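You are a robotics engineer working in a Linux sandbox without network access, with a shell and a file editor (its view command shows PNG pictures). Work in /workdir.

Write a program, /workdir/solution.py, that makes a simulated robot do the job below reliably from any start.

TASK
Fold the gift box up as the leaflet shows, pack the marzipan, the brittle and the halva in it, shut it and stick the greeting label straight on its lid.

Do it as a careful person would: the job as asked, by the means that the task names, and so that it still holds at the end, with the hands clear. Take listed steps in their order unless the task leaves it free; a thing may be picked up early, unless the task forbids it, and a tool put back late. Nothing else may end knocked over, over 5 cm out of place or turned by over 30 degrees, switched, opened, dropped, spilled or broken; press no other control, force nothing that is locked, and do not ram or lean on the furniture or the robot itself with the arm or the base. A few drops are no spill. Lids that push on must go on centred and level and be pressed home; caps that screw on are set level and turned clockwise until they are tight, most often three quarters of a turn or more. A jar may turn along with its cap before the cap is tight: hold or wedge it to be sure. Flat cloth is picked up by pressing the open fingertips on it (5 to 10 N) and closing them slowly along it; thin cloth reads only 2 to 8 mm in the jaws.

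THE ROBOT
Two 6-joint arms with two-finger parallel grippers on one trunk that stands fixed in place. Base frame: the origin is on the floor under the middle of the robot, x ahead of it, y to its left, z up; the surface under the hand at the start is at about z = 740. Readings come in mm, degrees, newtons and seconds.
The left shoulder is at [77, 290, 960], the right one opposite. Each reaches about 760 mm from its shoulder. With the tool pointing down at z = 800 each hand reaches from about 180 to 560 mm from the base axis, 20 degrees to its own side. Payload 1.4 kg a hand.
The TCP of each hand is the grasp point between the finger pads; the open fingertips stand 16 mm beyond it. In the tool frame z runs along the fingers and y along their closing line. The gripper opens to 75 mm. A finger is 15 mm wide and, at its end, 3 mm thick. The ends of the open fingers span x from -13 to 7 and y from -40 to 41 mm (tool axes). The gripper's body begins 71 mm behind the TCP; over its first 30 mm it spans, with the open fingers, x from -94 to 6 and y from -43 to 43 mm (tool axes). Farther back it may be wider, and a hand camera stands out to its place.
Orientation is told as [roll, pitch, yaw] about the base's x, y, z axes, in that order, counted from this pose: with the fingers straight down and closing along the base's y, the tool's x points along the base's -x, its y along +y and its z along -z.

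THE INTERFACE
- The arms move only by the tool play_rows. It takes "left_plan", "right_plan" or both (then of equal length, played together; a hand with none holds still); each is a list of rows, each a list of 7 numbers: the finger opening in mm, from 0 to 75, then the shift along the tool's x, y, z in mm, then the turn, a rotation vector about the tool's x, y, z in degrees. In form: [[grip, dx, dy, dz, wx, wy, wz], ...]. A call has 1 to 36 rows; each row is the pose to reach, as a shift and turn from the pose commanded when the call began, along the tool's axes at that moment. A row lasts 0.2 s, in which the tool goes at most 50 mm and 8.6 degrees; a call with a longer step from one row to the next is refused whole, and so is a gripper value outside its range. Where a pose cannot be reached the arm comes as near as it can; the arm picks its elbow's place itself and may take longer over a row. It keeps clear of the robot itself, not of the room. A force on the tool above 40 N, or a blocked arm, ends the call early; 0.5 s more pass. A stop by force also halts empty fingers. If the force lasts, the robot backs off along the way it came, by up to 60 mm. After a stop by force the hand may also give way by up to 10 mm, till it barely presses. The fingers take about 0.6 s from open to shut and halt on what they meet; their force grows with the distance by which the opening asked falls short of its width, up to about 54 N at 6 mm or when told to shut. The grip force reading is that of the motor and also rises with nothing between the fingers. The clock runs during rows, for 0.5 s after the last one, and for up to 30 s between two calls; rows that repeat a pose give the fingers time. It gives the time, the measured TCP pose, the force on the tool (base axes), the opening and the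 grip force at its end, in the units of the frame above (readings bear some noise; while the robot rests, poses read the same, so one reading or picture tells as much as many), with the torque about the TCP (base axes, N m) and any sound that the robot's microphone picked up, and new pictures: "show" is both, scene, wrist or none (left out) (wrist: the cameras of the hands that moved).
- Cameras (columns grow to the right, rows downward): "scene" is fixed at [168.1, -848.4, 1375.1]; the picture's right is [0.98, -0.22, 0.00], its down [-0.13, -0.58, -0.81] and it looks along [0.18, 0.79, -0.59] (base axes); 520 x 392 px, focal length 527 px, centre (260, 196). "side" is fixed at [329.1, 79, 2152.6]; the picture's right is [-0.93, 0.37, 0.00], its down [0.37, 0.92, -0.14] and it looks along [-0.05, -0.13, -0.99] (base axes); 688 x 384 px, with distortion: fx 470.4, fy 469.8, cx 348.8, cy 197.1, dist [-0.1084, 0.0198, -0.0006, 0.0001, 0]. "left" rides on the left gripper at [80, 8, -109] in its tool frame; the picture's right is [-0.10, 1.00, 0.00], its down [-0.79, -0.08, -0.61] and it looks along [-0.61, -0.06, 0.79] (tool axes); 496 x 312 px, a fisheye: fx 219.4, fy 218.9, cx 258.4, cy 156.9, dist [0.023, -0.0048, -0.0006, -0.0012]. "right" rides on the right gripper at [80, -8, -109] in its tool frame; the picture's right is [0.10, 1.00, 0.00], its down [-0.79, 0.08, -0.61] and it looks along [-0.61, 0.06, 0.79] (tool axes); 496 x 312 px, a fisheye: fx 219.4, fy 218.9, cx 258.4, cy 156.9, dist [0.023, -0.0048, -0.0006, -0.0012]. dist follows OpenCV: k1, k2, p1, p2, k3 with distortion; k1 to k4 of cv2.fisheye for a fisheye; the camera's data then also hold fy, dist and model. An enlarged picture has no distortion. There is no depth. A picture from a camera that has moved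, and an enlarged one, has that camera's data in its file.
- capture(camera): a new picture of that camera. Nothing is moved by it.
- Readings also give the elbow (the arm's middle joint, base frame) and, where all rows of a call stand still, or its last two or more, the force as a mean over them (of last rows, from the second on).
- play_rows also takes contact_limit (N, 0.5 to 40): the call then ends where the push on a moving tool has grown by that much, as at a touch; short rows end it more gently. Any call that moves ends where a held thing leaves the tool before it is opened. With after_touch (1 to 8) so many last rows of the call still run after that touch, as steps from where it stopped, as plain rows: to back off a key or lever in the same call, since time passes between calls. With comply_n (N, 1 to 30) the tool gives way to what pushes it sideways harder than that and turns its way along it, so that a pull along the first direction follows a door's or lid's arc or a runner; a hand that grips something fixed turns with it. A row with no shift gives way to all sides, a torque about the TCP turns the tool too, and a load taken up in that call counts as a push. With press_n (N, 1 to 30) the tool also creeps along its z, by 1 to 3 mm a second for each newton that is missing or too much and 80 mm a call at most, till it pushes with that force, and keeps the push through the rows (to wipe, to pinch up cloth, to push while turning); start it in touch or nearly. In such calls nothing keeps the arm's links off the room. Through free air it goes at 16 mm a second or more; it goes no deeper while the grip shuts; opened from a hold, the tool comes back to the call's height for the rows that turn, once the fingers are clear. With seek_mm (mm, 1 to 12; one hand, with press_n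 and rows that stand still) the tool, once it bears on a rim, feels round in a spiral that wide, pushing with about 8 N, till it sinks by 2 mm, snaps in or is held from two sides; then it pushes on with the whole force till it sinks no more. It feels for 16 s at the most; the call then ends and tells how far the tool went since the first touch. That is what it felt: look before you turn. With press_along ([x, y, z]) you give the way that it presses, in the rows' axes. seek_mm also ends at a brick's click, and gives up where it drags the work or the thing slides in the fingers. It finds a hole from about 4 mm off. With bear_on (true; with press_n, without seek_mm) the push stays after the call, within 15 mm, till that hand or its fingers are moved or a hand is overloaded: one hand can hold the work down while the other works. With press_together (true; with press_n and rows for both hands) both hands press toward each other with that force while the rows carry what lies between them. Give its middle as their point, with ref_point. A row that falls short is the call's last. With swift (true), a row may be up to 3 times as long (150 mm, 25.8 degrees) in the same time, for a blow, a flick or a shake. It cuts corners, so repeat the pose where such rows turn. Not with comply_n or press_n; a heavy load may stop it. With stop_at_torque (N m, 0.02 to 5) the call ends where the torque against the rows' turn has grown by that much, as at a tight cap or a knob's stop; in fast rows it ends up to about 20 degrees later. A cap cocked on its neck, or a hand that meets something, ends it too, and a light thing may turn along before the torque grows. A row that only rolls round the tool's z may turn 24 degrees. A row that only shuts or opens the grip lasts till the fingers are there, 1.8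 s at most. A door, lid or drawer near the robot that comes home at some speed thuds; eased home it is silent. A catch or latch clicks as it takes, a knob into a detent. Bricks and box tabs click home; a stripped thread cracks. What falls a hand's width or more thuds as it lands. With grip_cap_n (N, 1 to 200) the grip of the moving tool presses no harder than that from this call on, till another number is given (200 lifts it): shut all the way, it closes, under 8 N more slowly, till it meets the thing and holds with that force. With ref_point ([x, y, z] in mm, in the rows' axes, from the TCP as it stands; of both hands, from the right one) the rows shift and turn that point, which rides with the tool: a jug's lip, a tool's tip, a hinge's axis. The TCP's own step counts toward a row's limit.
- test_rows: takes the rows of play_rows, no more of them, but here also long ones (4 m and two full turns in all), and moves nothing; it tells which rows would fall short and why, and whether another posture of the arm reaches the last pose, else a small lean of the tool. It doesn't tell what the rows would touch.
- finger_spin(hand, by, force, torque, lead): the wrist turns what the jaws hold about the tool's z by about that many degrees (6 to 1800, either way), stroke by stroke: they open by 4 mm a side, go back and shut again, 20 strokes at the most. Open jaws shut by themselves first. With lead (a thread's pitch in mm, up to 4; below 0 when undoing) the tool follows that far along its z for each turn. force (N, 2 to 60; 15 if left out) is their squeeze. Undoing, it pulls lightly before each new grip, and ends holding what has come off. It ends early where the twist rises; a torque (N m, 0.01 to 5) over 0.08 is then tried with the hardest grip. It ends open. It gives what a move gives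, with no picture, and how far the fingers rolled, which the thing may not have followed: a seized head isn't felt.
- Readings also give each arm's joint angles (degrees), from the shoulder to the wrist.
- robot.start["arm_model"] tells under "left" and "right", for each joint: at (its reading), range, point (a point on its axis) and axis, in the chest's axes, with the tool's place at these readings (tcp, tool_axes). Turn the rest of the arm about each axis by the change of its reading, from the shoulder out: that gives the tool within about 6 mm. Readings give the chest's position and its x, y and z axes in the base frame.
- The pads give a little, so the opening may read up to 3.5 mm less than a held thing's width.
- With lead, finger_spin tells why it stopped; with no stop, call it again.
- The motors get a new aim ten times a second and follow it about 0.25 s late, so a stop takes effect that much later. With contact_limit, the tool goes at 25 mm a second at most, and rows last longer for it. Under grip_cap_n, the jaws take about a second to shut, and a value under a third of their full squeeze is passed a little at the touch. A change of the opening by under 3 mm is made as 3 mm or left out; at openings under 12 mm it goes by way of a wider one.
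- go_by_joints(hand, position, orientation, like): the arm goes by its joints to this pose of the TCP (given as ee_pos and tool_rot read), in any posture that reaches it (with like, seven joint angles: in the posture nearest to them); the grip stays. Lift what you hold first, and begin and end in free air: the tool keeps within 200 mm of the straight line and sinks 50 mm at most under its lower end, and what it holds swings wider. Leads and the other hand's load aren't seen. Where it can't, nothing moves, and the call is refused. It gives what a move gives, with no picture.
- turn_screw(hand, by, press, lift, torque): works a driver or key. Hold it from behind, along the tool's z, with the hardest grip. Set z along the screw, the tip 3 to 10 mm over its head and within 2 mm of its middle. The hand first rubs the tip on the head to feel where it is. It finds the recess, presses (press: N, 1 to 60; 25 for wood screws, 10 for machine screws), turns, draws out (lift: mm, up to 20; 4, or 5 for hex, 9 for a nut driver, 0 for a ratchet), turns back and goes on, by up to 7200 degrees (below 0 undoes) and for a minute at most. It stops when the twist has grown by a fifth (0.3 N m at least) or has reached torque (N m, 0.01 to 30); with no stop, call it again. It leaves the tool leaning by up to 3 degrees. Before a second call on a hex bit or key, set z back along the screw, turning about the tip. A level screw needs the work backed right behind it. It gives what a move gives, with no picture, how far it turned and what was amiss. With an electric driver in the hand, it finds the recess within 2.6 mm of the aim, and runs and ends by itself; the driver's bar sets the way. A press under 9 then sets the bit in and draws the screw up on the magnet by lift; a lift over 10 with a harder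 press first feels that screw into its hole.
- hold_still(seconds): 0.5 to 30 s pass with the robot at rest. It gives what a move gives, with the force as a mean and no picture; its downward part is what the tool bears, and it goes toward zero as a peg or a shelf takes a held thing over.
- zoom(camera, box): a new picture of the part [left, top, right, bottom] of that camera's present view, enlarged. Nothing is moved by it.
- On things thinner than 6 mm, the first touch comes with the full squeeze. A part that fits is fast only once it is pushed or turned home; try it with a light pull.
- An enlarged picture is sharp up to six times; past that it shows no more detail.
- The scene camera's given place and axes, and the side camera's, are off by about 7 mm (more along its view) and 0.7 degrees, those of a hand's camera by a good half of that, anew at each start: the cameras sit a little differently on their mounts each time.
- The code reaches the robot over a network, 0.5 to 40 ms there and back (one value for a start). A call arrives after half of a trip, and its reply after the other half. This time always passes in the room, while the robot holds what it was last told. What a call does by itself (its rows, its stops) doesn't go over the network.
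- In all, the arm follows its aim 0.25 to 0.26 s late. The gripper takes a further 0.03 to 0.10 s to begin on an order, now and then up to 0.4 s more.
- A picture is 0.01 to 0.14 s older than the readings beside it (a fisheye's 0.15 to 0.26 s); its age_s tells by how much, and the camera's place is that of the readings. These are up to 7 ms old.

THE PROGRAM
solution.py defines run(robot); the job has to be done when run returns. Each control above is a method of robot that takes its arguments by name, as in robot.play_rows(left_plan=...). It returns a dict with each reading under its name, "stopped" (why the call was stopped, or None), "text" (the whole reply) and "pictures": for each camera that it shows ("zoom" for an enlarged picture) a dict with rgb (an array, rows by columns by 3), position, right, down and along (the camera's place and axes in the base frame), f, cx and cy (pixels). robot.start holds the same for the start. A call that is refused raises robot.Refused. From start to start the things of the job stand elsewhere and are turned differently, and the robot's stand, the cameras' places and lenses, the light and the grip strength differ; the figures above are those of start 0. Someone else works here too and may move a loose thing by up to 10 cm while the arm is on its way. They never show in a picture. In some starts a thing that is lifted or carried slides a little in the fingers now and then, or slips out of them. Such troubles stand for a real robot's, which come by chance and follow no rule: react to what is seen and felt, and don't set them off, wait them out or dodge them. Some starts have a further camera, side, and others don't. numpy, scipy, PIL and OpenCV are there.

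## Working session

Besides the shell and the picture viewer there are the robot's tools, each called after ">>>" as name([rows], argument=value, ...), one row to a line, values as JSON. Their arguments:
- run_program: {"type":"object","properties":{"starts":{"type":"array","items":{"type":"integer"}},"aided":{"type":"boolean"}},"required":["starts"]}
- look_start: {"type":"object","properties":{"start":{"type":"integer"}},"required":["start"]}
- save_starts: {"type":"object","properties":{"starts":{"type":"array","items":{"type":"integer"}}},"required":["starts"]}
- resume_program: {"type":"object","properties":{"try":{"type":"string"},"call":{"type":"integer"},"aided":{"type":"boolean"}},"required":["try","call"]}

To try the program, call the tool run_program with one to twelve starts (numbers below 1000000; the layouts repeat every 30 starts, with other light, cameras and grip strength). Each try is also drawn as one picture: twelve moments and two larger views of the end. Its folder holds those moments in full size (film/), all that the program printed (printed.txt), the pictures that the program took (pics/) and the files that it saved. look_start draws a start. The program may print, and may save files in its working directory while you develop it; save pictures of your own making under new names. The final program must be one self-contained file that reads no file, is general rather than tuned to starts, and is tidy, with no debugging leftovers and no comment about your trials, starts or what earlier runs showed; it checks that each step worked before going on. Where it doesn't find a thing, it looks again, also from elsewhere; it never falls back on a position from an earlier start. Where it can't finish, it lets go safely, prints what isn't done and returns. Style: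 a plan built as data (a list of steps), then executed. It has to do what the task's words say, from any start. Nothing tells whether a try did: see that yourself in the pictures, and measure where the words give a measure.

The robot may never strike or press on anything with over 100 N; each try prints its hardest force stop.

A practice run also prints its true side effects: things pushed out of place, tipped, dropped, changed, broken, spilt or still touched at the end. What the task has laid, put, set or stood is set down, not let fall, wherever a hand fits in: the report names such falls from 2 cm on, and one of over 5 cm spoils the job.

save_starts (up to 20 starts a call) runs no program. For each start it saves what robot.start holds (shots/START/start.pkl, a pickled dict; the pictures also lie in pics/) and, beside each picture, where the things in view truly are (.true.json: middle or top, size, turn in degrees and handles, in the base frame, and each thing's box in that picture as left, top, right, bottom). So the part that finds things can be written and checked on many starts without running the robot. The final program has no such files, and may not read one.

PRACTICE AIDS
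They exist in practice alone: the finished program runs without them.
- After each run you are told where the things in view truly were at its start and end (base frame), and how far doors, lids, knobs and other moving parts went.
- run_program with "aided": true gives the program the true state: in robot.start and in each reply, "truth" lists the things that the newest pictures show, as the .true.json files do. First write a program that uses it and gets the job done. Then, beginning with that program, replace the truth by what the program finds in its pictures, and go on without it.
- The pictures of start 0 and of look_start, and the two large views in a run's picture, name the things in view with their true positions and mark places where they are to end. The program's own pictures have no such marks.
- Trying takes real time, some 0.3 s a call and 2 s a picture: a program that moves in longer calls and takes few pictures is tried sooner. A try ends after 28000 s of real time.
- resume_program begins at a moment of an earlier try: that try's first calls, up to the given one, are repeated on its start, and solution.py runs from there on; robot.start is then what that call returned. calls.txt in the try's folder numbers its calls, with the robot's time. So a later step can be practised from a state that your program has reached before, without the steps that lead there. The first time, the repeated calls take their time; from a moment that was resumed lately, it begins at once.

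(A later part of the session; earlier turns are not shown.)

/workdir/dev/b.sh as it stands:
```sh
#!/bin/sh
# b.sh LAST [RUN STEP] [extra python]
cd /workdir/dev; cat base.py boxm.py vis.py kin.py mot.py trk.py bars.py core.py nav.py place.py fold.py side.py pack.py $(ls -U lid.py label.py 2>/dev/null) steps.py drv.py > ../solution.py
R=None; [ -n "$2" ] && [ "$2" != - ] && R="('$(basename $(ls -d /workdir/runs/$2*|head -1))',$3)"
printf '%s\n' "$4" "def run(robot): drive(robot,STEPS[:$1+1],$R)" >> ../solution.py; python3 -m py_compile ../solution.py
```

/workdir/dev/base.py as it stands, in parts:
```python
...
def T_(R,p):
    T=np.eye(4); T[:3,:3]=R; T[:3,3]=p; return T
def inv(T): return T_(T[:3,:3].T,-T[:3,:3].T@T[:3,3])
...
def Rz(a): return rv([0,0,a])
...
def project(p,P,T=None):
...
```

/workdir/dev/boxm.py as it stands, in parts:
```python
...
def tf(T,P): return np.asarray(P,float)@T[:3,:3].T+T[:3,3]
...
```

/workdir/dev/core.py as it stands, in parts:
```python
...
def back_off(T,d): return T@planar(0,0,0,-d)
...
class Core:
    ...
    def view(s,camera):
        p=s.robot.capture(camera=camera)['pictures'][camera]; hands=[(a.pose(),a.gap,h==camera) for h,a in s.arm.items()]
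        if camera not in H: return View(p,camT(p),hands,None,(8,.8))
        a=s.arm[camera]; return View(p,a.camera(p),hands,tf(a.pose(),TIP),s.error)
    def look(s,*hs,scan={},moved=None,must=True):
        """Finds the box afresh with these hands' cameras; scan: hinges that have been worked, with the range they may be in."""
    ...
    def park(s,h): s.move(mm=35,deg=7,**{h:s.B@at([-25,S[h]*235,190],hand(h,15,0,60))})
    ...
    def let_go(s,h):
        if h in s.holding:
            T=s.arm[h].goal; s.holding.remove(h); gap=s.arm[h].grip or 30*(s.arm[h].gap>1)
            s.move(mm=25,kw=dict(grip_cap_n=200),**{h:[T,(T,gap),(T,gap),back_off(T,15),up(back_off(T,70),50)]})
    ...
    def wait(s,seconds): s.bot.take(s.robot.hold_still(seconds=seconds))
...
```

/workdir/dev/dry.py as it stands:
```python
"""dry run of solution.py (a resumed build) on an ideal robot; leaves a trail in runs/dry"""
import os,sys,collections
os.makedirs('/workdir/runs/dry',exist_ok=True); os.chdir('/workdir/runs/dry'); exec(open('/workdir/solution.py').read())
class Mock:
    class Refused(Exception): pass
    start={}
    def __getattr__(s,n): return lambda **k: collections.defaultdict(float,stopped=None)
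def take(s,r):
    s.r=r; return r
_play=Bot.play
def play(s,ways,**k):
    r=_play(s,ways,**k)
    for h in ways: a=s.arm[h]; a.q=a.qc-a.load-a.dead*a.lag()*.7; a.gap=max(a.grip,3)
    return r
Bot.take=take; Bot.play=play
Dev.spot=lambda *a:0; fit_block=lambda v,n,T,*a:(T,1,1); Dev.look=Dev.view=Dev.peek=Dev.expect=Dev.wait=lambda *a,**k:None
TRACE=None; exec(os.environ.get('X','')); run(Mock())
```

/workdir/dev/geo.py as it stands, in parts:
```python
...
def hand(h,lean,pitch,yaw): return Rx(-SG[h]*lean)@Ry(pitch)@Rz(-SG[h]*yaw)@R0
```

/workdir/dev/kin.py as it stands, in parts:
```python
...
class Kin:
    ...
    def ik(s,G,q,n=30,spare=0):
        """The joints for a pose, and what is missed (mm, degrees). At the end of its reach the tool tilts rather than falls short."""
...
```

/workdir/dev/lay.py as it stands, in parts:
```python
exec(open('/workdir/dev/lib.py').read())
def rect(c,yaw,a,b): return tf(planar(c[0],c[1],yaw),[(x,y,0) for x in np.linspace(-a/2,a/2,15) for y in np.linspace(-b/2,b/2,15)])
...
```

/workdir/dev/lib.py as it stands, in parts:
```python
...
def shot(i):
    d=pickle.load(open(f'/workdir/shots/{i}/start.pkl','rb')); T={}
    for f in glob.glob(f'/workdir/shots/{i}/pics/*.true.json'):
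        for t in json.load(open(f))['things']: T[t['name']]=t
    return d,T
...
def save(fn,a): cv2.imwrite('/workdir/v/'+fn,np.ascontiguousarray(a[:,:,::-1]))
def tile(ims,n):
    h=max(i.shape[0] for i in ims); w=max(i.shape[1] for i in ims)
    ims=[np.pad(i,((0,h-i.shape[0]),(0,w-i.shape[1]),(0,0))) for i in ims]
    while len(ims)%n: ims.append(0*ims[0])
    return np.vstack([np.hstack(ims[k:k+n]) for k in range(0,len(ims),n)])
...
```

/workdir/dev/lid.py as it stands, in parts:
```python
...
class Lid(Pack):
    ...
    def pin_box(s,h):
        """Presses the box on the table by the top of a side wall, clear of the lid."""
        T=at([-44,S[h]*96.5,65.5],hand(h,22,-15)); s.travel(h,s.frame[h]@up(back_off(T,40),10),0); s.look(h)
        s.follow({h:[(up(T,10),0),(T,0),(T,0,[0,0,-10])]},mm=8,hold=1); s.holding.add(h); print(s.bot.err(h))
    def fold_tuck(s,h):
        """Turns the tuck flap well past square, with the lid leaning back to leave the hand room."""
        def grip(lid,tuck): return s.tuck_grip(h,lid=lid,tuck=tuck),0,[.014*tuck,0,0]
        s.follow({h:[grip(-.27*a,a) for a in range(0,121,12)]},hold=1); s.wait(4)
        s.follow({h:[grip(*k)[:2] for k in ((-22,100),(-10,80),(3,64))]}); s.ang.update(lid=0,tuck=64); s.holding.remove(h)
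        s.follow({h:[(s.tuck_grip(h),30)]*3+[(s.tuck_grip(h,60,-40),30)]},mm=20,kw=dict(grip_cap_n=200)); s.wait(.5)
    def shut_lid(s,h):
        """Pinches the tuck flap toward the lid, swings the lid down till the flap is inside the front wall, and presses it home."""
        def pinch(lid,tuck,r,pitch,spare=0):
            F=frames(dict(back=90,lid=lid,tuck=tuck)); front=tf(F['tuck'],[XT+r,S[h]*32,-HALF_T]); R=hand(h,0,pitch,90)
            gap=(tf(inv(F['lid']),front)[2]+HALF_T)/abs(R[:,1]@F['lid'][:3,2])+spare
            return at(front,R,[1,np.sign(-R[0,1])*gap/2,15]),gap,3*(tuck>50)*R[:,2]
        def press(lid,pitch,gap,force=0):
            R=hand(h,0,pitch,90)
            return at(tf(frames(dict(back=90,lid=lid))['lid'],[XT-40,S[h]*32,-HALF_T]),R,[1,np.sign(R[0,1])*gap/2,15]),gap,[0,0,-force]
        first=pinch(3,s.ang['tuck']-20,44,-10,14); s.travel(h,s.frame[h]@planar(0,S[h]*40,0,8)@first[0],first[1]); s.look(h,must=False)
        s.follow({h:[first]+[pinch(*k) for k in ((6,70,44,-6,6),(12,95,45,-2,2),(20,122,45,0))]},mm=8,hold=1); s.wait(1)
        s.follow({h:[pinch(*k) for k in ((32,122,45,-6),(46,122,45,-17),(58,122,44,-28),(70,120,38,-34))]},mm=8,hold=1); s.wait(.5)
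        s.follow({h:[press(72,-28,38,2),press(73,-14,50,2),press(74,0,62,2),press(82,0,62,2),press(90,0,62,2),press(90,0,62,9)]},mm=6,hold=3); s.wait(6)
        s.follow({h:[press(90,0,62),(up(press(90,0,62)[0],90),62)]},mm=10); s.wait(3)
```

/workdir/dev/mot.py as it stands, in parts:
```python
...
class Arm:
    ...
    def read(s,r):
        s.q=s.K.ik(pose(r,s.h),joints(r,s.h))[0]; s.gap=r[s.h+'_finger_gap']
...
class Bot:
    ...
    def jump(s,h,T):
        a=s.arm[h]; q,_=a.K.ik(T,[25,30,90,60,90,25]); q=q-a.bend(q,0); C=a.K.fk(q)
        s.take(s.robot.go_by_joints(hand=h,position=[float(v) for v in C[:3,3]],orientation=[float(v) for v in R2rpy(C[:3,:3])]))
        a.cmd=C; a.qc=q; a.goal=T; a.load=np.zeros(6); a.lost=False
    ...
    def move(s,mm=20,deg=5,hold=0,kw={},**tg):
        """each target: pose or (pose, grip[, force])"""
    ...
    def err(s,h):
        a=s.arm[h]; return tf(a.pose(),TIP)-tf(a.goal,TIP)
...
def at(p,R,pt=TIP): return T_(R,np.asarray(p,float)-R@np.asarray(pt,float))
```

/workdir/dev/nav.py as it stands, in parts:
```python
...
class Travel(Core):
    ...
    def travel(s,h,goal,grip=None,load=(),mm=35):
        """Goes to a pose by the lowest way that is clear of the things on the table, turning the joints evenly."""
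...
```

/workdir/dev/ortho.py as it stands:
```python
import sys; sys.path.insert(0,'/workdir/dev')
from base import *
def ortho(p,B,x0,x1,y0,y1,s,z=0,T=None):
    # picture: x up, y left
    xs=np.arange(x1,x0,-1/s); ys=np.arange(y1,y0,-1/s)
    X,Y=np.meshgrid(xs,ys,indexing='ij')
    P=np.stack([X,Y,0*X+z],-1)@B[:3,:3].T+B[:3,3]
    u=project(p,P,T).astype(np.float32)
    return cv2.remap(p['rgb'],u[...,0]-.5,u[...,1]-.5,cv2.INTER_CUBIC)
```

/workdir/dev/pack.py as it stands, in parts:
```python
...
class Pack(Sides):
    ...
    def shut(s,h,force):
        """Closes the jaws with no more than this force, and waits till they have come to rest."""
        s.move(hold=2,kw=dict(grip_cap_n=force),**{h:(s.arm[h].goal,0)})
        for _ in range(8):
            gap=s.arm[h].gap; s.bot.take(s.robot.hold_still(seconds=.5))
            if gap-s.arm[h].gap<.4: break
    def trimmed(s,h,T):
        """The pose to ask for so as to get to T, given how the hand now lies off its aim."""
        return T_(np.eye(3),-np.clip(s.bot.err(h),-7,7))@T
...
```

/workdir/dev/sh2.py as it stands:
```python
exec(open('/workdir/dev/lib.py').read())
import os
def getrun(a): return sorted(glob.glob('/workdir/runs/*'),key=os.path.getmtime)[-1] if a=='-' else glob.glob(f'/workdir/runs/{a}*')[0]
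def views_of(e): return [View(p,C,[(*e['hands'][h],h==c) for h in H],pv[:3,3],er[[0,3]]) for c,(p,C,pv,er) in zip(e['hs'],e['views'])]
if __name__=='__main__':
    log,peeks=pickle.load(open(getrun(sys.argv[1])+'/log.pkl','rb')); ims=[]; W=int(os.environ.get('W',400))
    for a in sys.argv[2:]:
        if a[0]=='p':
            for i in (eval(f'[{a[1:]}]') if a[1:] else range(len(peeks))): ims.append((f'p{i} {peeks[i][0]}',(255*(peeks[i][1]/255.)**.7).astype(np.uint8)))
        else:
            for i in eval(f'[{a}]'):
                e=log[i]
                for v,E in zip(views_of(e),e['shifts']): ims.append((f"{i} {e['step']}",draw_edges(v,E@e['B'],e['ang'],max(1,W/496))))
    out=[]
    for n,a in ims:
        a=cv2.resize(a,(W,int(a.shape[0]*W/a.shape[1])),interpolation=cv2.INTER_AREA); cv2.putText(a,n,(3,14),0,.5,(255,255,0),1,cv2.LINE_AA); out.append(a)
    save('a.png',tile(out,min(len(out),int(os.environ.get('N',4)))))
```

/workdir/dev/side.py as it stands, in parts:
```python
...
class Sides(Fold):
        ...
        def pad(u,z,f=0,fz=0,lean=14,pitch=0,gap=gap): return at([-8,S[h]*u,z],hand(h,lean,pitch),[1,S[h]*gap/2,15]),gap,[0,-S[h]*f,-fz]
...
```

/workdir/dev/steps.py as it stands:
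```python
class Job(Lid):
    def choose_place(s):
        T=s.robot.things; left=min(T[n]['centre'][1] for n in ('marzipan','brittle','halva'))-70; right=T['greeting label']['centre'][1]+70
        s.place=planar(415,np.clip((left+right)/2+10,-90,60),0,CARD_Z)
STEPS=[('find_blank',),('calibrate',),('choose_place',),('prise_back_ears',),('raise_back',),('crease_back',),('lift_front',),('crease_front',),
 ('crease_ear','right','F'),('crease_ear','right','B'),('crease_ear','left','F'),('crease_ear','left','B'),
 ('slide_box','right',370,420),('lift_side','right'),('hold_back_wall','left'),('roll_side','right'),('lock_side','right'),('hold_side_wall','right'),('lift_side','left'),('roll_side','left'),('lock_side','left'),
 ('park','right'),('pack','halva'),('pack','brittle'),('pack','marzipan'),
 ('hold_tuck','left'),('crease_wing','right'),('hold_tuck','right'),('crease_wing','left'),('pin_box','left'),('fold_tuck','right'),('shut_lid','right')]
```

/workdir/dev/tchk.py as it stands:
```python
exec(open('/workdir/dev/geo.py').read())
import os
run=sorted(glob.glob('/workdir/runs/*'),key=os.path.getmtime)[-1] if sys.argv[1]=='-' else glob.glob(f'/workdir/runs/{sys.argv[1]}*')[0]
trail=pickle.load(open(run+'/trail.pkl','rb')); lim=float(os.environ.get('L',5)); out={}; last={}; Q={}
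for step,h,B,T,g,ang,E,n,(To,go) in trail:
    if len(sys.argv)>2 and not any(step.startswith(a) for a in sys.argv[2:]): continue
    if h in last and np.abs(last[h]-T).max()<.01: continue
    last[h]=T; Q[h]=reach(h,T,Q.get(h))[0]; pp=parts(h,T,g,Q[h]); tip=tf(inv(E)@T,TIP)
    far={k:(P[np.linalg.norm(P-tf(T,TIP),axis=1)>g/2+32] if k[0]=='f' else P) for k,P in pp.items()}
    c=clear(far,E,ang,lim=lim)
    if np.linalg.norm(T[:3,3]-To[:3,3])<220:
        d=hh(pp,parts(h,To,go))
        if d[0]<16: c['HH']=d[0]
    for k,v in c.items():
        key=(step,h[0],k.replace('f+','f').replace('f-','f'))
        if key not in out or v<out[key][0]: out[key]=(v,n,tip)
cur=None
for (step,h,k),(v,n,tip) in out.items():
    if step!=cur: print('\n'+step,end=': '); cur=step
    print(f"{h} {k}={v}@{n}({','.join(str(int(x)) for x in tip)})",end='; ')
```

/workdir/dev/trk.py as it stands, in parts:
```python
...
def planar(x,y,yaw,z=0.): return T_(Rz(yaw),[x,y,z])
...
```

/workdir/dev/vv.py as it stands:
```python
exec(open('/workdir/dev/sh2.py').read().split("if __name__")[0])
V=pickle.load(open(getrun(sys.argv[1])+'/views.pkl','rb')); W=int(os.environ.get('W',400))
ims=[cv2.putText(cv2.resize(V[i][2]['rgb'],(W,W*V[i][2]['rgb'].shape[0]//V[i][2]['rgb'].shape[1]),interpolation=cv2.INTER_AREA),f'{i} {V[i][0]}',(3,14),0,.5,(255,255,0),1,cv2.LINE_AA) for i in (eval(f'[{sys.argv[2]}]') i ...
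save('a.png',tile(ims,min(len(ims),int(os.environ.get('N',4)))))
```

```bash
cd /workdir; python3 - <<'E'
p='dev/lid.py'; t=open(p).read()
t=t.replace("((-22,100),(-10,80),(3,64))","((-18,100),(0,80),(18,64),(3,64))")
t=t.replace("first=pinch(3,s.ang['tuck']-20,44,-10,14);","first=pinch(0,s.ang['tuck']-20,40,-10,28);").replace("first[1]); s.look(h,must=False)","first[1]); s.look(h,must=False,scan=dict(lid=(-12,18))); lid=s.ang['lid']")
t=t.replace("((6,70,44,-6,6),(12,95,45,-2,2),(20,122,45,0))","((lid,70,40,-8,30),(lid,95,40,-4,30),(lid+2,114,42,0,30),(lid+4,118,43,0),(20,122,45,0))")
t=t.replace("; print(s.bot.err(h))","")
open(p,'w').write(t)
E
dev/b.sh 31 085 29 "WATCH=('lid','tuck','wingL','wingR'); TSTEP='31'; TRACE=(1,'lid','tuck','wingL','wingR'); WPEEK=dict(cam='scene',size=150,at=(0,0,100))"; python3 dev/dry.py | cut -c1-150 | grep -v '^2[5-9]\|^3'; L=8 python3 dev/tchk.py dry 31 30
```

```text
30fold_tuck: r f/tuck=-2@465(63,-50,200); r f/lid=-1@465(101,-50,173); 
31shut_lid: r f/tuck=-1@469(55,-32,170); r f/lid=8@469(36,-32,159); r rail/tuck=-1@470(-3,-32,121); 
```

>>> resume_program(try="085_start7", call=465, aided=true)

```text
start 7: the program ran to its end; ended at 807 s after 102 calls; force stops 0; side effects: eid box left side is still touched; picture: runs/086_start7/film.png
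truly, at the start (base frame, mm): gift box middle [317.0, -31.0, 741.0], turned -97.0 degrees; marzipan middle [570.0, 432.0, 757.0], turned 165.0 degrees; gift box inside top [321.0, -31.0, 743.0], turned -97.0 degrees; brittle middle [555.0, 351.0, 756.0], turned 169.0 degrees; halva middle [539.0, 271.0, 757.0], turned 173.0 degrees; greeting label middle [469.0, -362.0, 815.0], turned -106.0 degrees; gift box front wall middle [225.0, -19.0, 741.0], turned to 0.0 degrees (shut 90.0, open 0.0); gift box right front ear middle [211.0, -140.0, 741.0], turned to -0.0 degrees (shut 90.0, open 0.0); gift box right outer wall middle [301.0, -160.0, 741.0], turned to 0.0 degrees (shut 90.0, open 0.0); gift box right wall top middle [296.0, -194.0, 741.0], turned to 0.0 degrees (shut 90.0, open 0.0); gift box back wall middle [410.0, -43.0, 741.0], turned to -0.0 degrees (shut 90.0, open 0.0); gift box right back ear middle [393.0, -164.0, 741.0], turned to 0.0 degrees (shut 90.0, open 0.0); gift box left front ear middle [242.0, 102.0, 741.0], turned to -0.0 degrees (shut 90.0, open 0.0); gift box right inner wall middle [292.0, -228.0, 741.0], turned to 0.0 degrees (shut 90.0, open 0.0); gift box left outer wall middle [334.0, 98.0, 741.0], turned to 0.0 degrees (shut 90.0, open 0.0); gift box left wall top middle [339.0, 133.0, 741.0], turned to 0.0 degrees (shut 90.0, open 0.0)
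truly, at the end (base frame, mm): gift box middle [363.0, 3.0, 741.0], turned -88.0 degrees; marzipan middle [361.0, 7.0, 752.0], turned -179.0 degrees; gift box inside top [367.0, 4.0, 743.0], turned -88.0 degrees; brittle middle [363.0, -47.0, 751.0], turned 180.0 degrees; halva middle [355.0, 57.0, 752.0], turned -179.0 degrees; greeting label middle [469.0, -362.0, 815.0], turned -106.0 degrees; gift box left wall top middle [360.0, 99.0, 804.0], turned to 93.0 degrees (shut 90.0, open 0.0); gift box left lid wing middle [360.0, 91.0, 779.0], turned to 89.0 degrees (shut 90.0, open 0.0); gift box left outer wall middle [360.0, 102.0, 773.0], turned to 89.6 degrees (shut 90.0, open 0.0); gift box left inner wall middle [360.0, 95.0, 773.0], turned to 86.3 degrees (shut 90.0, open 0.0); gift box front wall middle [302.0, 1.0, 773.0], turned to 89.2 degrees (shut 90.0, open 0.0); gift box tuck flap middle [305.0, 1.0, 772.0], turned to 88.7 degrees (shut 90.0, open 0.0); gift box lid middle [364.0, 3.0, 802.0], turned to 91.0 degrees (shut 90.0, open 0.0); gift box right wall top middle [367.0, -92.0, 805.0], turned to 83.9 degrees (shut 90.0, open 0.0); gift box right lid wing middle [367.0, -84.0, 779.0], turned to 89.1 degrees (shut 90.0, open 0.0); gift box right inner wall middle [367.0, -88.0, 774.0], turned to 95.5 degrees (shut 90.0, open 0.0)
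truly, parts that move: gift box front wall turns from 90 (shut) to 0 (open) degrees: 0 at the start, 0 to 89.6 on the way, 89.2 at the end; gift box right front ear turns from 90 (shut) to 0 (open) degrees: -0 at the start, -0 to 89.5 on the way, 89.5 at the end; gift box right outer wall turns from 90 (shut) to 0 (open) degrees: 0 at the start, 0 to 89.6 on the way, 89.6 at the end; gift box right wall top turns from 90 (shut) to 0 (open) degrees: 0 at the start, 0 to 84.6 on the way, 83.9 at the end; gift box back wall turns from 90 (shut) to 0 (open) degrees: -0 at the start, -0 to 91.2 on the way, 90.8 at the end; gift box right back ear turns from 90 (shut) to 0 (open) degrees: 0 at the start, 0 to 0 on the way, 0 at the end; gift box left front ear turns from 90 (shut) to 0 (open) degrees: -0 at the start, -0 to 89.5 on the way, 89.5 at the end; gift box right inner wall turns from 90 (shut) to 0 (open) degrees: 0 at the start, 0 to 95.5 on the way, 95.5 at the end
   held 364,6,3  lid=-25 tuck=117 wingL=86 wingR=87 e-3,5,-3 e1,-5,-1
   held 364,5,3  lid=1 tuck=65 wingL=86 wingR=86 e-3,4,-3 e-0,0,-0
30 fold_tuck right @ 476 364,5,3,0 EARFL=90 OUTERR=84 INNERR=88 EARFR=90 EARBR=91 back=91 earBL=90 front=90 innerL=86 outerL=90 topL=93 topR=84 tuck=65 wingL=86 wingR=86
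  look#0 r 398 0.76 d6,-3,-1 topL=84(93) lid=-5(1)
    0 364,4,3,0  lid=1 tuck=65 wingL=86 wingR=86 61,-33,215 e-2,-1,-1
    1 364,4,3,0  lid=0 tuck=73 wingL=86 wingR=86 67,-31,194 e-3,1,-10
    2 364,4,3,0  lid=4 tuck=97 wingL=86 wingR=86 60,-31,179 e-7,1,-6
    3 364,4,3,0  lid=7 tuck=114 wingL=86 wingR=86 55,-31,167 e-7,1,-1
    4 364,4,3,0  lid=8 tuck=122 wingL=86 wingR=86 35,-32,157 e-9,-0,-6
    5 364,4,3,0  lid=15 tuck=127 wingL=86 wingR=86 15,-34,139 e2,-2,-1
   held 364,4,3  lid=16 tuck=127 wingL=86 wingR=86 e-3,4,-3 e2,-2,-1
    0 364,4,3,0  lid=24 tuck=129 wingL=86 wingR=86 4,-34,128 e5,-2,2
    1 364,4,3,0  lid=39 tuck=130 wingL=88 wingR=87 -9,-34,110 e4,-2,2
    2 364,4,3,0  lid=51 tuck=130 wingL=89 wingR=88 -18,-34,96 e3,-2,4
    3 364,4,3,0  lid=63 tuck=133 wingL=89 wingR=88 -22,-34,83 e5,-2,5
   held 364,4,3  lid=63 tuck=133 wingL=89 wingR=88 e-3,4,-3 e5,-2,5
STOP stopped in row 3 (right hand): the held thing left the tool; the commanded pose is now the measured one
    0 363,3,2,0  lid=65 tuck=138 wingL=88 wingR=88 -24,-33,82 e6,-1,3
    1 363,3,2,0  lid=65 tuck=119 wingL=88 wingR=88 -30,-32,83 e8,0,2
    2 363,3,2,0  lid=64 tuck=104 wingL=88 wingR=88 -33,-32,87 e12,-0,2
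    3 363,3,2,0  lid=79 tuck=99 wingL=89 wingR=89 -38,-31,73 e10,1,-1
    4 363,3,2,0  lid=88 tuck=92 wingL=89 wingR=89 -40,-31,63 e9,1,-0
    5 363,3,2,0  lid=91 tuck=89 wingL=89 wingR=89 -41,-31,60 e9,1,-4
   held 363,3,2  lid=91 tuck=89 wingL=89 wingR=89 e-4,5,-4 e9,1,-3
    0 363,3,2,0  lid=91 tuck=89 wingL=89 wingR=89 -45,-31,61 e4,1,-2
    1 363,3,2,0  lid=91 tuck=89 wingL=89 wingR=89 -51,-32,149 e-2,-0,-4
   held 363,3,2  lid=91 tuck=89 wingL=89 wingR=89 e-4,5,-4 e-3,-1,-3
31 shut_lid right @ 567 363,3,2,0 BACK=95 EARFL=90 EARBL=89 OUTERR=84 EARFR=90 EARBR=91 front=89 innerL=86 innerR=96 lid=91 outerL=90 topL=93 topR=84 tuck=89 wingL=89 wingR=89
```

```bash
cd /workdir; cat dev/lib.py | head -40; cat > /tmp/lr.py <<'E'
exec(open('/workdir/dev/geo.py').read())
K=KIN['right']
def best(T,K=K):
    o=[]
    for y in (-40,20,70):
      for roll in (-70,0,70):
        q,e=K.ik(T,[y,45,90,20,90,roll],80,3.5); o.append((e,q))
    return min(o,key=lambda t:t[0])
L=[]
for i in range(30):
    t=[t for f in glob.glob(f'/workdir/shots/{i}/pics/*.true.json') for t in json.load(open(f)) if t['name']=='greeting label'][0]
    L.append((*t['centre'][:2],t['yaw']+90))
for i,l in enumerate(L):
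    F=T_(Rz(l[2]),[l[0],l[1],815]); row=''
    for tau in (30,45,60,75,90):
        row+=' |'
        for yaw in (90,-90):
            e,q=best(F@at([-32,0,0],hand('right',0,-tau,yaw))); row+=f'{e:4.0f}'
    print(i,[int(v) for v in l],row)
for x in (370,400,430):
  for ya in (0,15,30):
    F=T_(Rz(ya),[x,0,812]); row=''
    for tau in (30,45,60,75,90):
        row+=' |'
        for yaw in (90,-90):
            T=F@at([-30,0,0],hand('right',0,-tau,yaw)); e,q=best(T); row+=f'{e:4.0f}'
    print(x,ya,row)
E
python3 /tmp/lr.py
```

```text
import sys,glob
for f in ('base','boxm','vis','kin','mot','trk','bars'): exec(open(f'/workdir/dev/{f}.py').read())
exec(open('/workdir/dev/ortho.py').read().split('from base import *')[1])
def shot(i):
    d=pickle.load(open(f'/workdir/shots/{i}/start.pkl','rb')); T={}
    for f in glob.glob(f'/workdir/shots/{i}/pics/*.true.json'):
        for t in json.load(open(f))['things']: T[t['name']]=t
    return d,T
def boxT(T):
    b=T['gift box']; return T_(Rz(b['yaw']+90),np.array(b['centre'])+[0,0,.4])
def save(fn,a): cv2.imwrite('/workdir/v/'+fn,np.ascontiguousarray(a[:,:,::-1]))
def tile(ims,n):
    h=max(i.shape[0] for i in ims); w=max(i.shape[1] for i in ims)
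    ims=[np.pad(i,((0,h-i.shape[0]),(0,w-i.shape[1]),(0,0))) for i in ims]
    while len(ims)%n: ims.append(0*ims[0])
    return np.vstack([np.hstack(ims[k:k+n]) for k in range(0,len(ims),n)])
def lastrun():
    import os
    return sorted(glob.glob('/workdir/runs/*'))[-1]
def loadrec(run):
    f=open((glob.glob(f'/workdir/runs/{run}*')[0] if run!='-' else lastrun())+'/rec.pkl','rb'); o=[]
    while True:
        try: o.append(pickle.load(f))
        except EOFError: return o
class Replay:
    class Refused(Exception): pass
    def __init__(s,run): s.rec=loadrec(run); s.start=s.rec[0][2]; s.i=0
    def __getattr__(s,n):
        def f(**k):
            s.i+=1; assert s.rec[s.i][0]==n,(s.i,n,s.rec[s.i][0]); return s.rec[s.i][2]
        return f

def draw_edges(v,B,ang,z=1.):
    img=cv2.resize((255*(v.p['rgb']/255.)**.7).astype(np.uint8),None,fx=z,fy=z); L,k,u,n,card=v.edges(stack(B,ang),ang)
    for q,c in zip(u*z-.5,card): cv2.circle(img,(int(q[0]*4),int(q[1]*4)),2,(255,255,0) if c else (255,0,255),-1,cv2.LINE_AA,2)
    return imgTraceback (most recent call last):
  File "/tmp/lr.py", line 11, in <module>
    t=[t for f in glob.glob(f'/workdir/shots/{i}/pics/*.true.json') for t in json.load(open(f)) if t['name']=='greeting label'][0]
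                                                                                                   ~^^^^^^^^
TypeError: string indices must be integers, not 'str'
```

```bash
cd /workdir; sed -i "s/    t=\[t for f in glob.*/    t=shot(i)[1]['greeting label']/" /tmp/lr.py; python3 /tmp/lr.py
```

```text
0 [409, -408, -29]  |   0   0 |   0   0 |   0   2 |   2   8 |   6  10
1 [468, -422, 1]  |   0   0 |   0   0 |   0   0 |   3   0 |   7   4
2 [330, -393, 3]  |   0   0 |   3   0 |   7   0 |  10   1 |   9   4
3 [377, -392, -15]  |   0   0 |   0   0 |   4   4 |   7   6 |   9   9
4 [511, -388, -7]  |   0   0 |   0   0 |   0   0 |   2   1 |   6   6
5 [380, -342, 11]  |   0   0 |   1   0 |   5   0 |  10   2 |  10   5
6 [412, -290, 5]  |   0   0 |   0   0 |   3   1 |   6   4 |   9   8
7 [469, -362, -16]  |   0   0 |   0   0 |   0   0 |   2   3 |   6   8
8 [393, -468, 22]  |   8   0 |   8   0 |   6   0 |   3   0 |   2   0
9 [431, -374, -29]  |   0   0 |   0   0 |   0   0 |   1   4 |   5  10
10 [416, -462, 16]  |   5   0 |   5   0 |   3   0 |   1   0 |   3   1
11 [389, -301, -24]  |   0   0 |   0   0 |   0   4 |   0   8 |   4   8
12 [551, -481, -19]  |   0   0 |   0   0 |   0   0 |   0   0 |   4   4
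13 [399, -476, -8]  |   0   0 |   0   0 |   0   0 |   3   1 |   8   5
14 [376, -433, 15]  |   4   0 |   5   0 |   4   0 |   3   0 |   5   2
15 [422, -417, -22]  |   0   0 |   0   0 |   0   0 |   3   4 |   8   9
16 [468, -413, -27]  |   0   0 |   0   0 |   0   0 |   1   3 |   5   8
17 [489, -292, -31]  |   0   2 |   0   2 |   0   1 |   0   1 |   2   4
18 [434, -405, -10]  |   0   0 |   0   0 |   0   0 |   4   3 |   9   7
19 [415, -344, -27]  |   0   0 |   0   0 |   0   2 |   1   5 |   5   8
20 [432, -492, 18]  |   6   0 |   6   0 |   4   0 |   1   0 |   2   1
21 [570, -330, 19]  |   0   0 |   0   0 |   0   0 |   0   0 |   4   2
22 [448, -483, -5]  |   0   0 |   0   0 |   0   0 |   2   0 |   6   4
23 [526, -475, 7]  |   1   0 |   0   0 |   0   0 |   0   0 |   4   2
24 [483, -408, 14]  |   1   0 |   1   0 |   0   0 |   1   0 |   5   3
25 [479, -349, 27]  |   3   0 |   2   0 |   1   0 |   0   0 |   4   2
26 [424, -353, 1]  |   0   0 |   0   0 |   2   0 |   6   3 |  10   7
27 [472, -388, 15]  |   1   0 |   0   0 |   0   0 |   2   0 |   5   3
28 [449, -299, 29]  |   1   0 |   1   0 |   0   0 |   2   0 |   5   3
29 [573, -425, -19]  |   0   0 |   0   0 |   0   0 |   0   0 |   4   4
370 0  |   0   6 |   0   5 |   0   4 |   0   1 |   1   2
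370 15  |   0   1 |   0   1 |   0   0 |   0   1 |   3   5
370 30  |   0   0 |   0   0 |   0   0 |   1   3 |   5   7
400 0  |   0   5 |   0   4 |   0   3 |   0   0 |   1   3
400 15  |   0   0 |   0   0 |   0   0 |   0   1 |   3   5
400 30  |   0   0 |   0   0 |   0   0 |   1   2 |   5   7
430 0  |   0   4 |   0   4 |   0   2 |   0   0 |   1   3
430 15  |   0   0 |   0   0 |   0   0 |   0   1 |   3   5
430 30  |   0   0 |   0   0 |   0   0 |   0   1 |   5   6
```

```bash
cd /workdir; python3 - <<'E'
p='dev/lid.py'; t=open(p).read()
t=t.replace("3*(tuck>50)*R[:,2]","1.5*(tuck>50)*R[:,2]").replace("(lid+4,118,43,0),(20,122,45,0))","(lid+4,116,43,0),(20,118,45,0))")
t=t.replace("((32,122,45,-6),(46,122,45,-17),(58,122,44,-28),(70,120,38,-34))","((32,118,45,-6),(46,118,45,-17),(58,118,44,-28),(68,118,42,-34),(77,116,38,-36))")
t=t.replace("press(72,-28,38,2),press(73,-14,50,2),press(74,0,62,2),press(82,0,62,2)","press(78,-28,38,2),press(79,-14,50,2),press(80,0,62,2)")
open(p,'w').write(t)
open('dev/label.py','w').write('''class Label(Lid):
    def take_label(s):
        h='right'; s.let_go('left'); s.ang.update(lid=90,tuck=90,back=90); s.park('left')
        def grip(x,z=0): return s.label@at([x,0,z],hand(h,0,-48,90))
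        s.travel(h,back_off(grip(-28,0),90),36); s.view(h); s.move(hold=2,**{h:back_off(grip(-28),40)}); s.view(h)
        T=s.trimmed(h,grip(-28)); s.move(mm=10,hold=2,**{h:T}); s.view(h); s.wait(.5); s.shut(h,15); print(s.arm[h].gap); s.view(h); s.wait(.5)
        for x,z in ((-40,8),(-70,20),(-110,40)):
            s.move(mm=6,hold=2,**{h:s.label@planar(x+28,0,0,z)@inv(s.label)@T}); s.view(h); s.wait(.5); print(s.robot.things['greeting label'],s.bot.err(h))
''')
p='dev/steps.py'; t=open(p).read()
t=t.replace("class Job(Lid)","class Job(Label)").replace("('shut_lid','right')","('shut_lid','right'),('take_label',)"); open(p,'w').write(t)
E
dev/b.sh 32 086 31 "WATCH=('lid',); WPEEK=dict(cam='scene',size=110,at=(20,-365,90))"; python3 dev/dry.py | cut -c1-150 | grep -v '^2[5-9]\|^3'; L=8 python3 dev/tchk.py dry
```

```text
{'name': 'greeting label', 'centre': [469.0, -362.0, 815.0], 'size': [60.0, 85.0, 0.0], 'yaw': -106.0, 'tilt': 0, 'foot_top_z': [814.0, 816.0]} [-1.9 
{'name': 'greeting label', 'centre': [469.0, -362.0, 815.0], 'size': [60.0, 85.0, 0.0], 'yaw': -106.0, 'tilt': 0, 'foot_top_z': [814.0, 816.0]} [-1.9 
{'name': 'greeting label', 'centre': [469.0, -362.0, 815.0], 'size': [60.0, 85.0, 0.0], 'yaw': -106.0, 'tilt': 0, 'foot_top_z': [814.0, 816.0]} [-1.9 
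```

>>> resume_program(try="086_start7", call=567, aided=true)

```text
start 7: the program ran to its end; ended at 835 s after 38 calls; force stops 0; side effects: eid label is still touched; picture: runs/087_start7/film.png
truly, at the start (base frame, mm): gift box middle [317.0, -31.0, 741.0], turned -97.0 degrees; marzipan middle [570.0, 432.0, 757.0], turned 165.0 degrees; gift box inside top [321.0, -31.0, 743.0], turned -97.0 degrees; brittle middle [555.0, 351.0, 756.0], turned 169.0 degrees; halva middle [539.0, 271.0, 757.0], turned 173.0 degrees; greeting label middle [469.0, -362.0, 815.0], turned -106.0 degrees; gift box front wall middle [225.0, -19.0, 741.0], turned to 0.0 degrees (shut 90.0, open 0.0); gift box right front ear middle [211.0, -140.0, 741.0], turned to -0.0 degrees (shut 90.0, open 0.0); gift box right outer wall middle [301.0, -160.0, 741.0], turned to 0.0 degrees (shut 90.0, open 0.0); gift box right wall top middle [296.0, -194.0, 741.0], turned to 0.0 degrees (shut 90.0, open 0.0); gift box back wall middle [410.0, -43.0, 741.0], turned to -0.0 degrees (shut 90.0, open 0.0); gift box right back ear middle [393.0, -164.0, 741.0], turned to 0.0 degrees (shut 90.0, open 0.0); gift box left front ear middle [242.0, 102.0, 741.0], turned to -0.0 degrees (shut 90.0, open 0.0); gift box right inner wall middle [292.0, -228.0, 741.0], turned to 0.0 degrees (shut 90.0, open 0.0); gift box left outer wall middle [334.0, 98.0, 741.0], turned to 0.0 degrees (shut 90.0, open 0.0); gift box left wall top middle [339.0, 133.0, 741.0], turned to 0.0 degrees (shut 90.0, open 0.0)
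truly, at the end (base frame, mm): gift box middle [363.0, 3.0, 741.0], turned -88.0 degrees; marzipan middle [361.0, 7.0, 752.0], turned -179.0 degrees; gift box inside top [367.0, 4.0, 743.0], turned -88.0 degrees; brittle middle [363.0, -47.0, 751.0], turned 180.0 degrees; halva middle [355.0, 57.0, 752.0], turned -179.0 degrees; greeting label middle [385.0, -339.0, 832.0], turned -106.0 degrees; label feeder middle [508.0, -373.0, 777.0], turned -106.0 degrees; gift box left wall top middle [360.0, 99.0, 804.0], turned to 93.0 degrees (shut 90.0, open 0.0); gift box left outer wall middle [360.0, 102.0, 773.0], turned to 89.6 degrees (shut 90.0, open 0.0); gift box left lid wing middle [361.0, 91.0, 779.0], turned to 89.0 degrees (shut 90.0, open 0.0); gift box left inner wall middle [360.0, 95.0, 773.0], turned to 86.3 degrees (shut 90.0, open 0.0); gift box right wall top middle [367.0, -92.0, 805.0], turned to 83.9 degrees (shut 90.0, open 0.0); gift box right outer wall middle [367.0, -95.0, 773.0], turned to 89.6 degrees (shut 90.0, open 0.0); gift box right inner wall middle [367.0, -88.0, 774.0], turned to 95.5 degrees (shut 90.0, open 0.0); gift box right lid wing middle [367.0, -84.0, 779.0], turned to 89.1 degrees (shut 90.0, open 0.0); gift box lid middle [364.0, 3.0, 802.0], turned to 90.9 degrees (shut 90.0, open 0.0)
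truly, parts that move: gift box front wall turns from 90 (shut) to 0 (open) degrees: 0 at the start, 0 to 89.6 on the way, 89.2 at the end; gift box right front ear turns from 90 (shut) to 0 (open) degrees: -0 at the start, -0 to -0 on the way, -0 at the end; gift box right outer wall turns from 90 (shut) to 0 (open) degrees: 0 at the start, 0 to 89.6 on the way, 89.6 at the end; gift box right wall top turns from 90 (shut) to 0 (open) degrees: 0 at the start, 0 to 84.5 on the way, 83.9 at the end; gift box back wall turns from 90 (shut) to 0 (open) degrees: -0 at the start, -0 to 91.2 on the way, 91.2 at the end; gift box right back ear turns from 90 (shut) to 0 (open) degrees: 0 at the start, 0 to 0 on the way, 0 at the end; gift box left front ear turns from 90 (shut) to 0 (open) degrees: -0 at the start, -0 to -0 on the way, -0 at the end; gift box right inner wall turns from 90 (shut) to 0 (open) degrees: 0 at the start, 0 to 95.5 on the way, 95.5 at the end
   held 363,3,2  lid=91 e-1,1,-1 e-1,-1,-3
4.6
   held 363,3,2  lid=91 e-1,2,-0 e-6,0,-4
   held 363,3,2  lid=91 e-0,2,-0 e-2,-2,-1
{'name': 'greeting label', 'centre': [459.0, -361.0, 822.0], 'size': [60.0, 85.0, 0.0], 'yaw': -106.0, 'tilt': 21, 'foot_top_z': [812.0, 832.0]} [-1.8 -2.3 -1.1]
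   held 363,3,2  lid=91 e0,2,0 e-2,-2,-1
{'name': 'greeting label', 'centre': [431.0, -353.0, 829.0], 'size': [60.0, 85.0, 0.0], 'yaw': -106.0, 'tilt': 16, 'foot_top_z': [815.0, 843.0]} [-1.6 -2.2 -1.3]
   held 363,3,2  lid=91 e0,2,0 e-1,-1,-1
{'name': 'greeting label', 'centre': [385.0, -339.0, 832.0], 'size': [60.0, 85.0, 0.0], 'yaw': -106.0, 'tilt': 46, 'foot_top_z': [802.0, 863.0]} [-1.3 -0.9 -1.2]
32 take_label @ 605 363,3,2,0 FRONT=86 BACK=90 TUCK=90 EARFL=90 EARBL=89 EARFR=90 EARBR=91 innerL=86 innerR=96 lid=91 outerL=90 outerR=90 topL=93 topR=84 wingL=89 wingR=89
```

```bash
cd /workdir; N=4 W=400 python3 dev/vv.py 087 0,1,2,3,4,5,6; cp v/a.png v/b.png; W=520 N=3 python3 dev/sh2.py 087 p0,1,2,4
```

```text
(no output)
```

View /workdir/v/b.png

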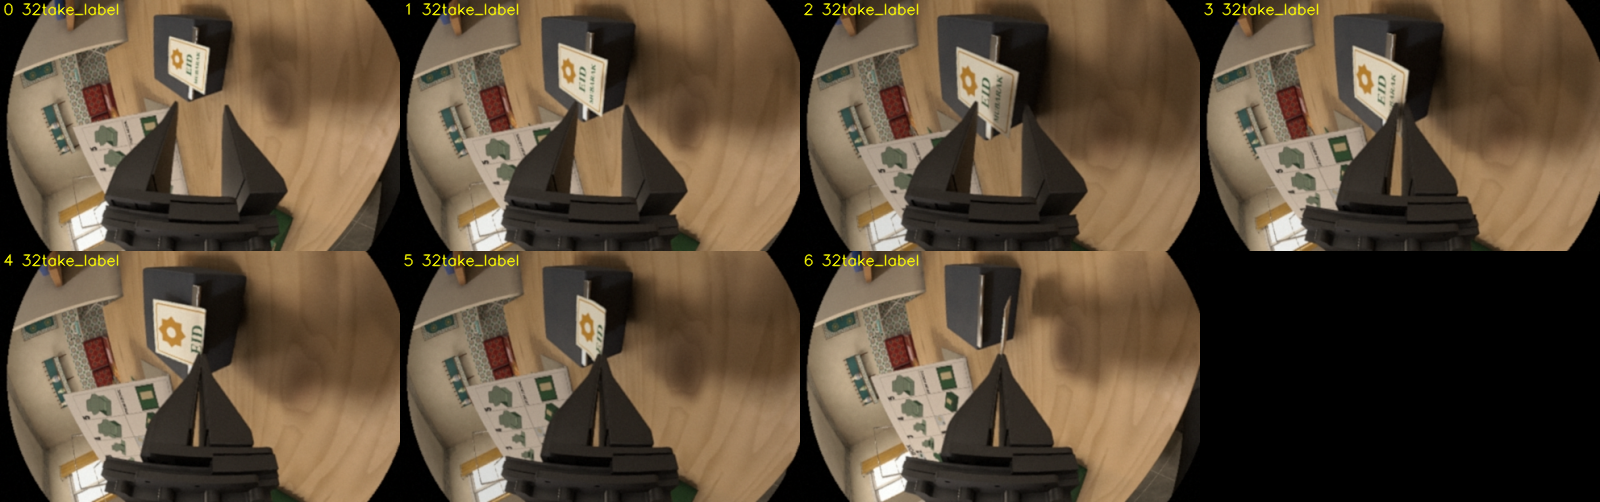

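View /workdir/v/a.png

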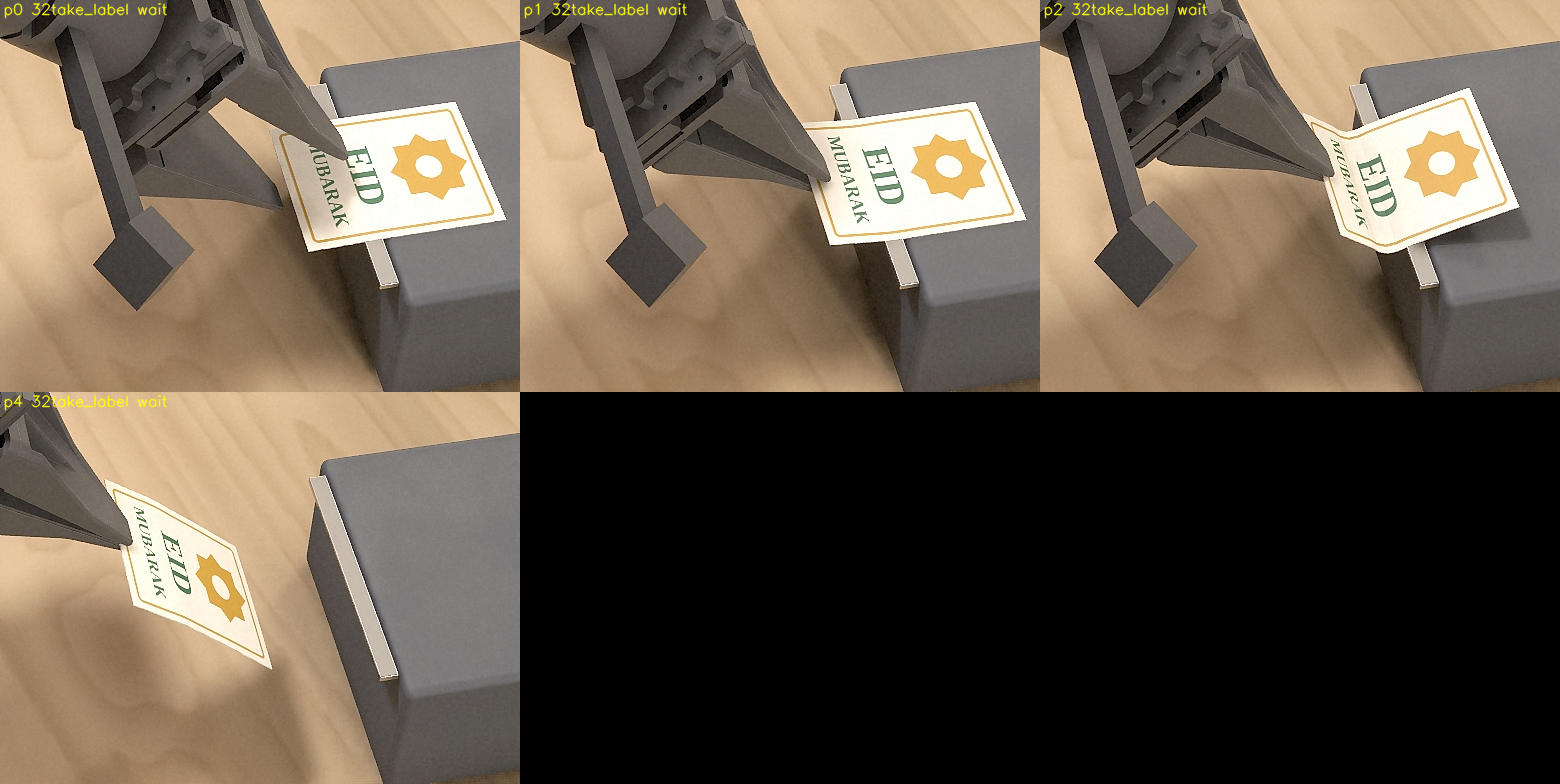

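```bash
cd /workdir; cat > /tmp/lc.py <<'E'
exec(open('/workdir/dev/lib.py').read())
ims=[]
for i in range(30):
    d,T=shot(i); t=T['greeting label']; F=planar(*t['centre'][:2],t['yaw']+90,815)
    for c in ('scene','right'):
        p=d['pictures'][c]; u=project(p,tf(F,[20,0,-10])); w=int(110*p['f']/np.linalg.norm(F[:3,3]-p['position']))
        a=np.pad(p['rgb'],((200,200),(200,200),(0,0))); x,y=np.clip(u,-50,[560,420]).astype(int)+200
        ims.append(cv2.putText(cv2.resize(a[y-w:y+w,x-w:x+w],(125,125)),str(i),(2,12),0,.4,(255,255,0)))
save('a.png',tile(ims,12))
E
python3 /tmp/lc.py
```

```text
(no output)
```

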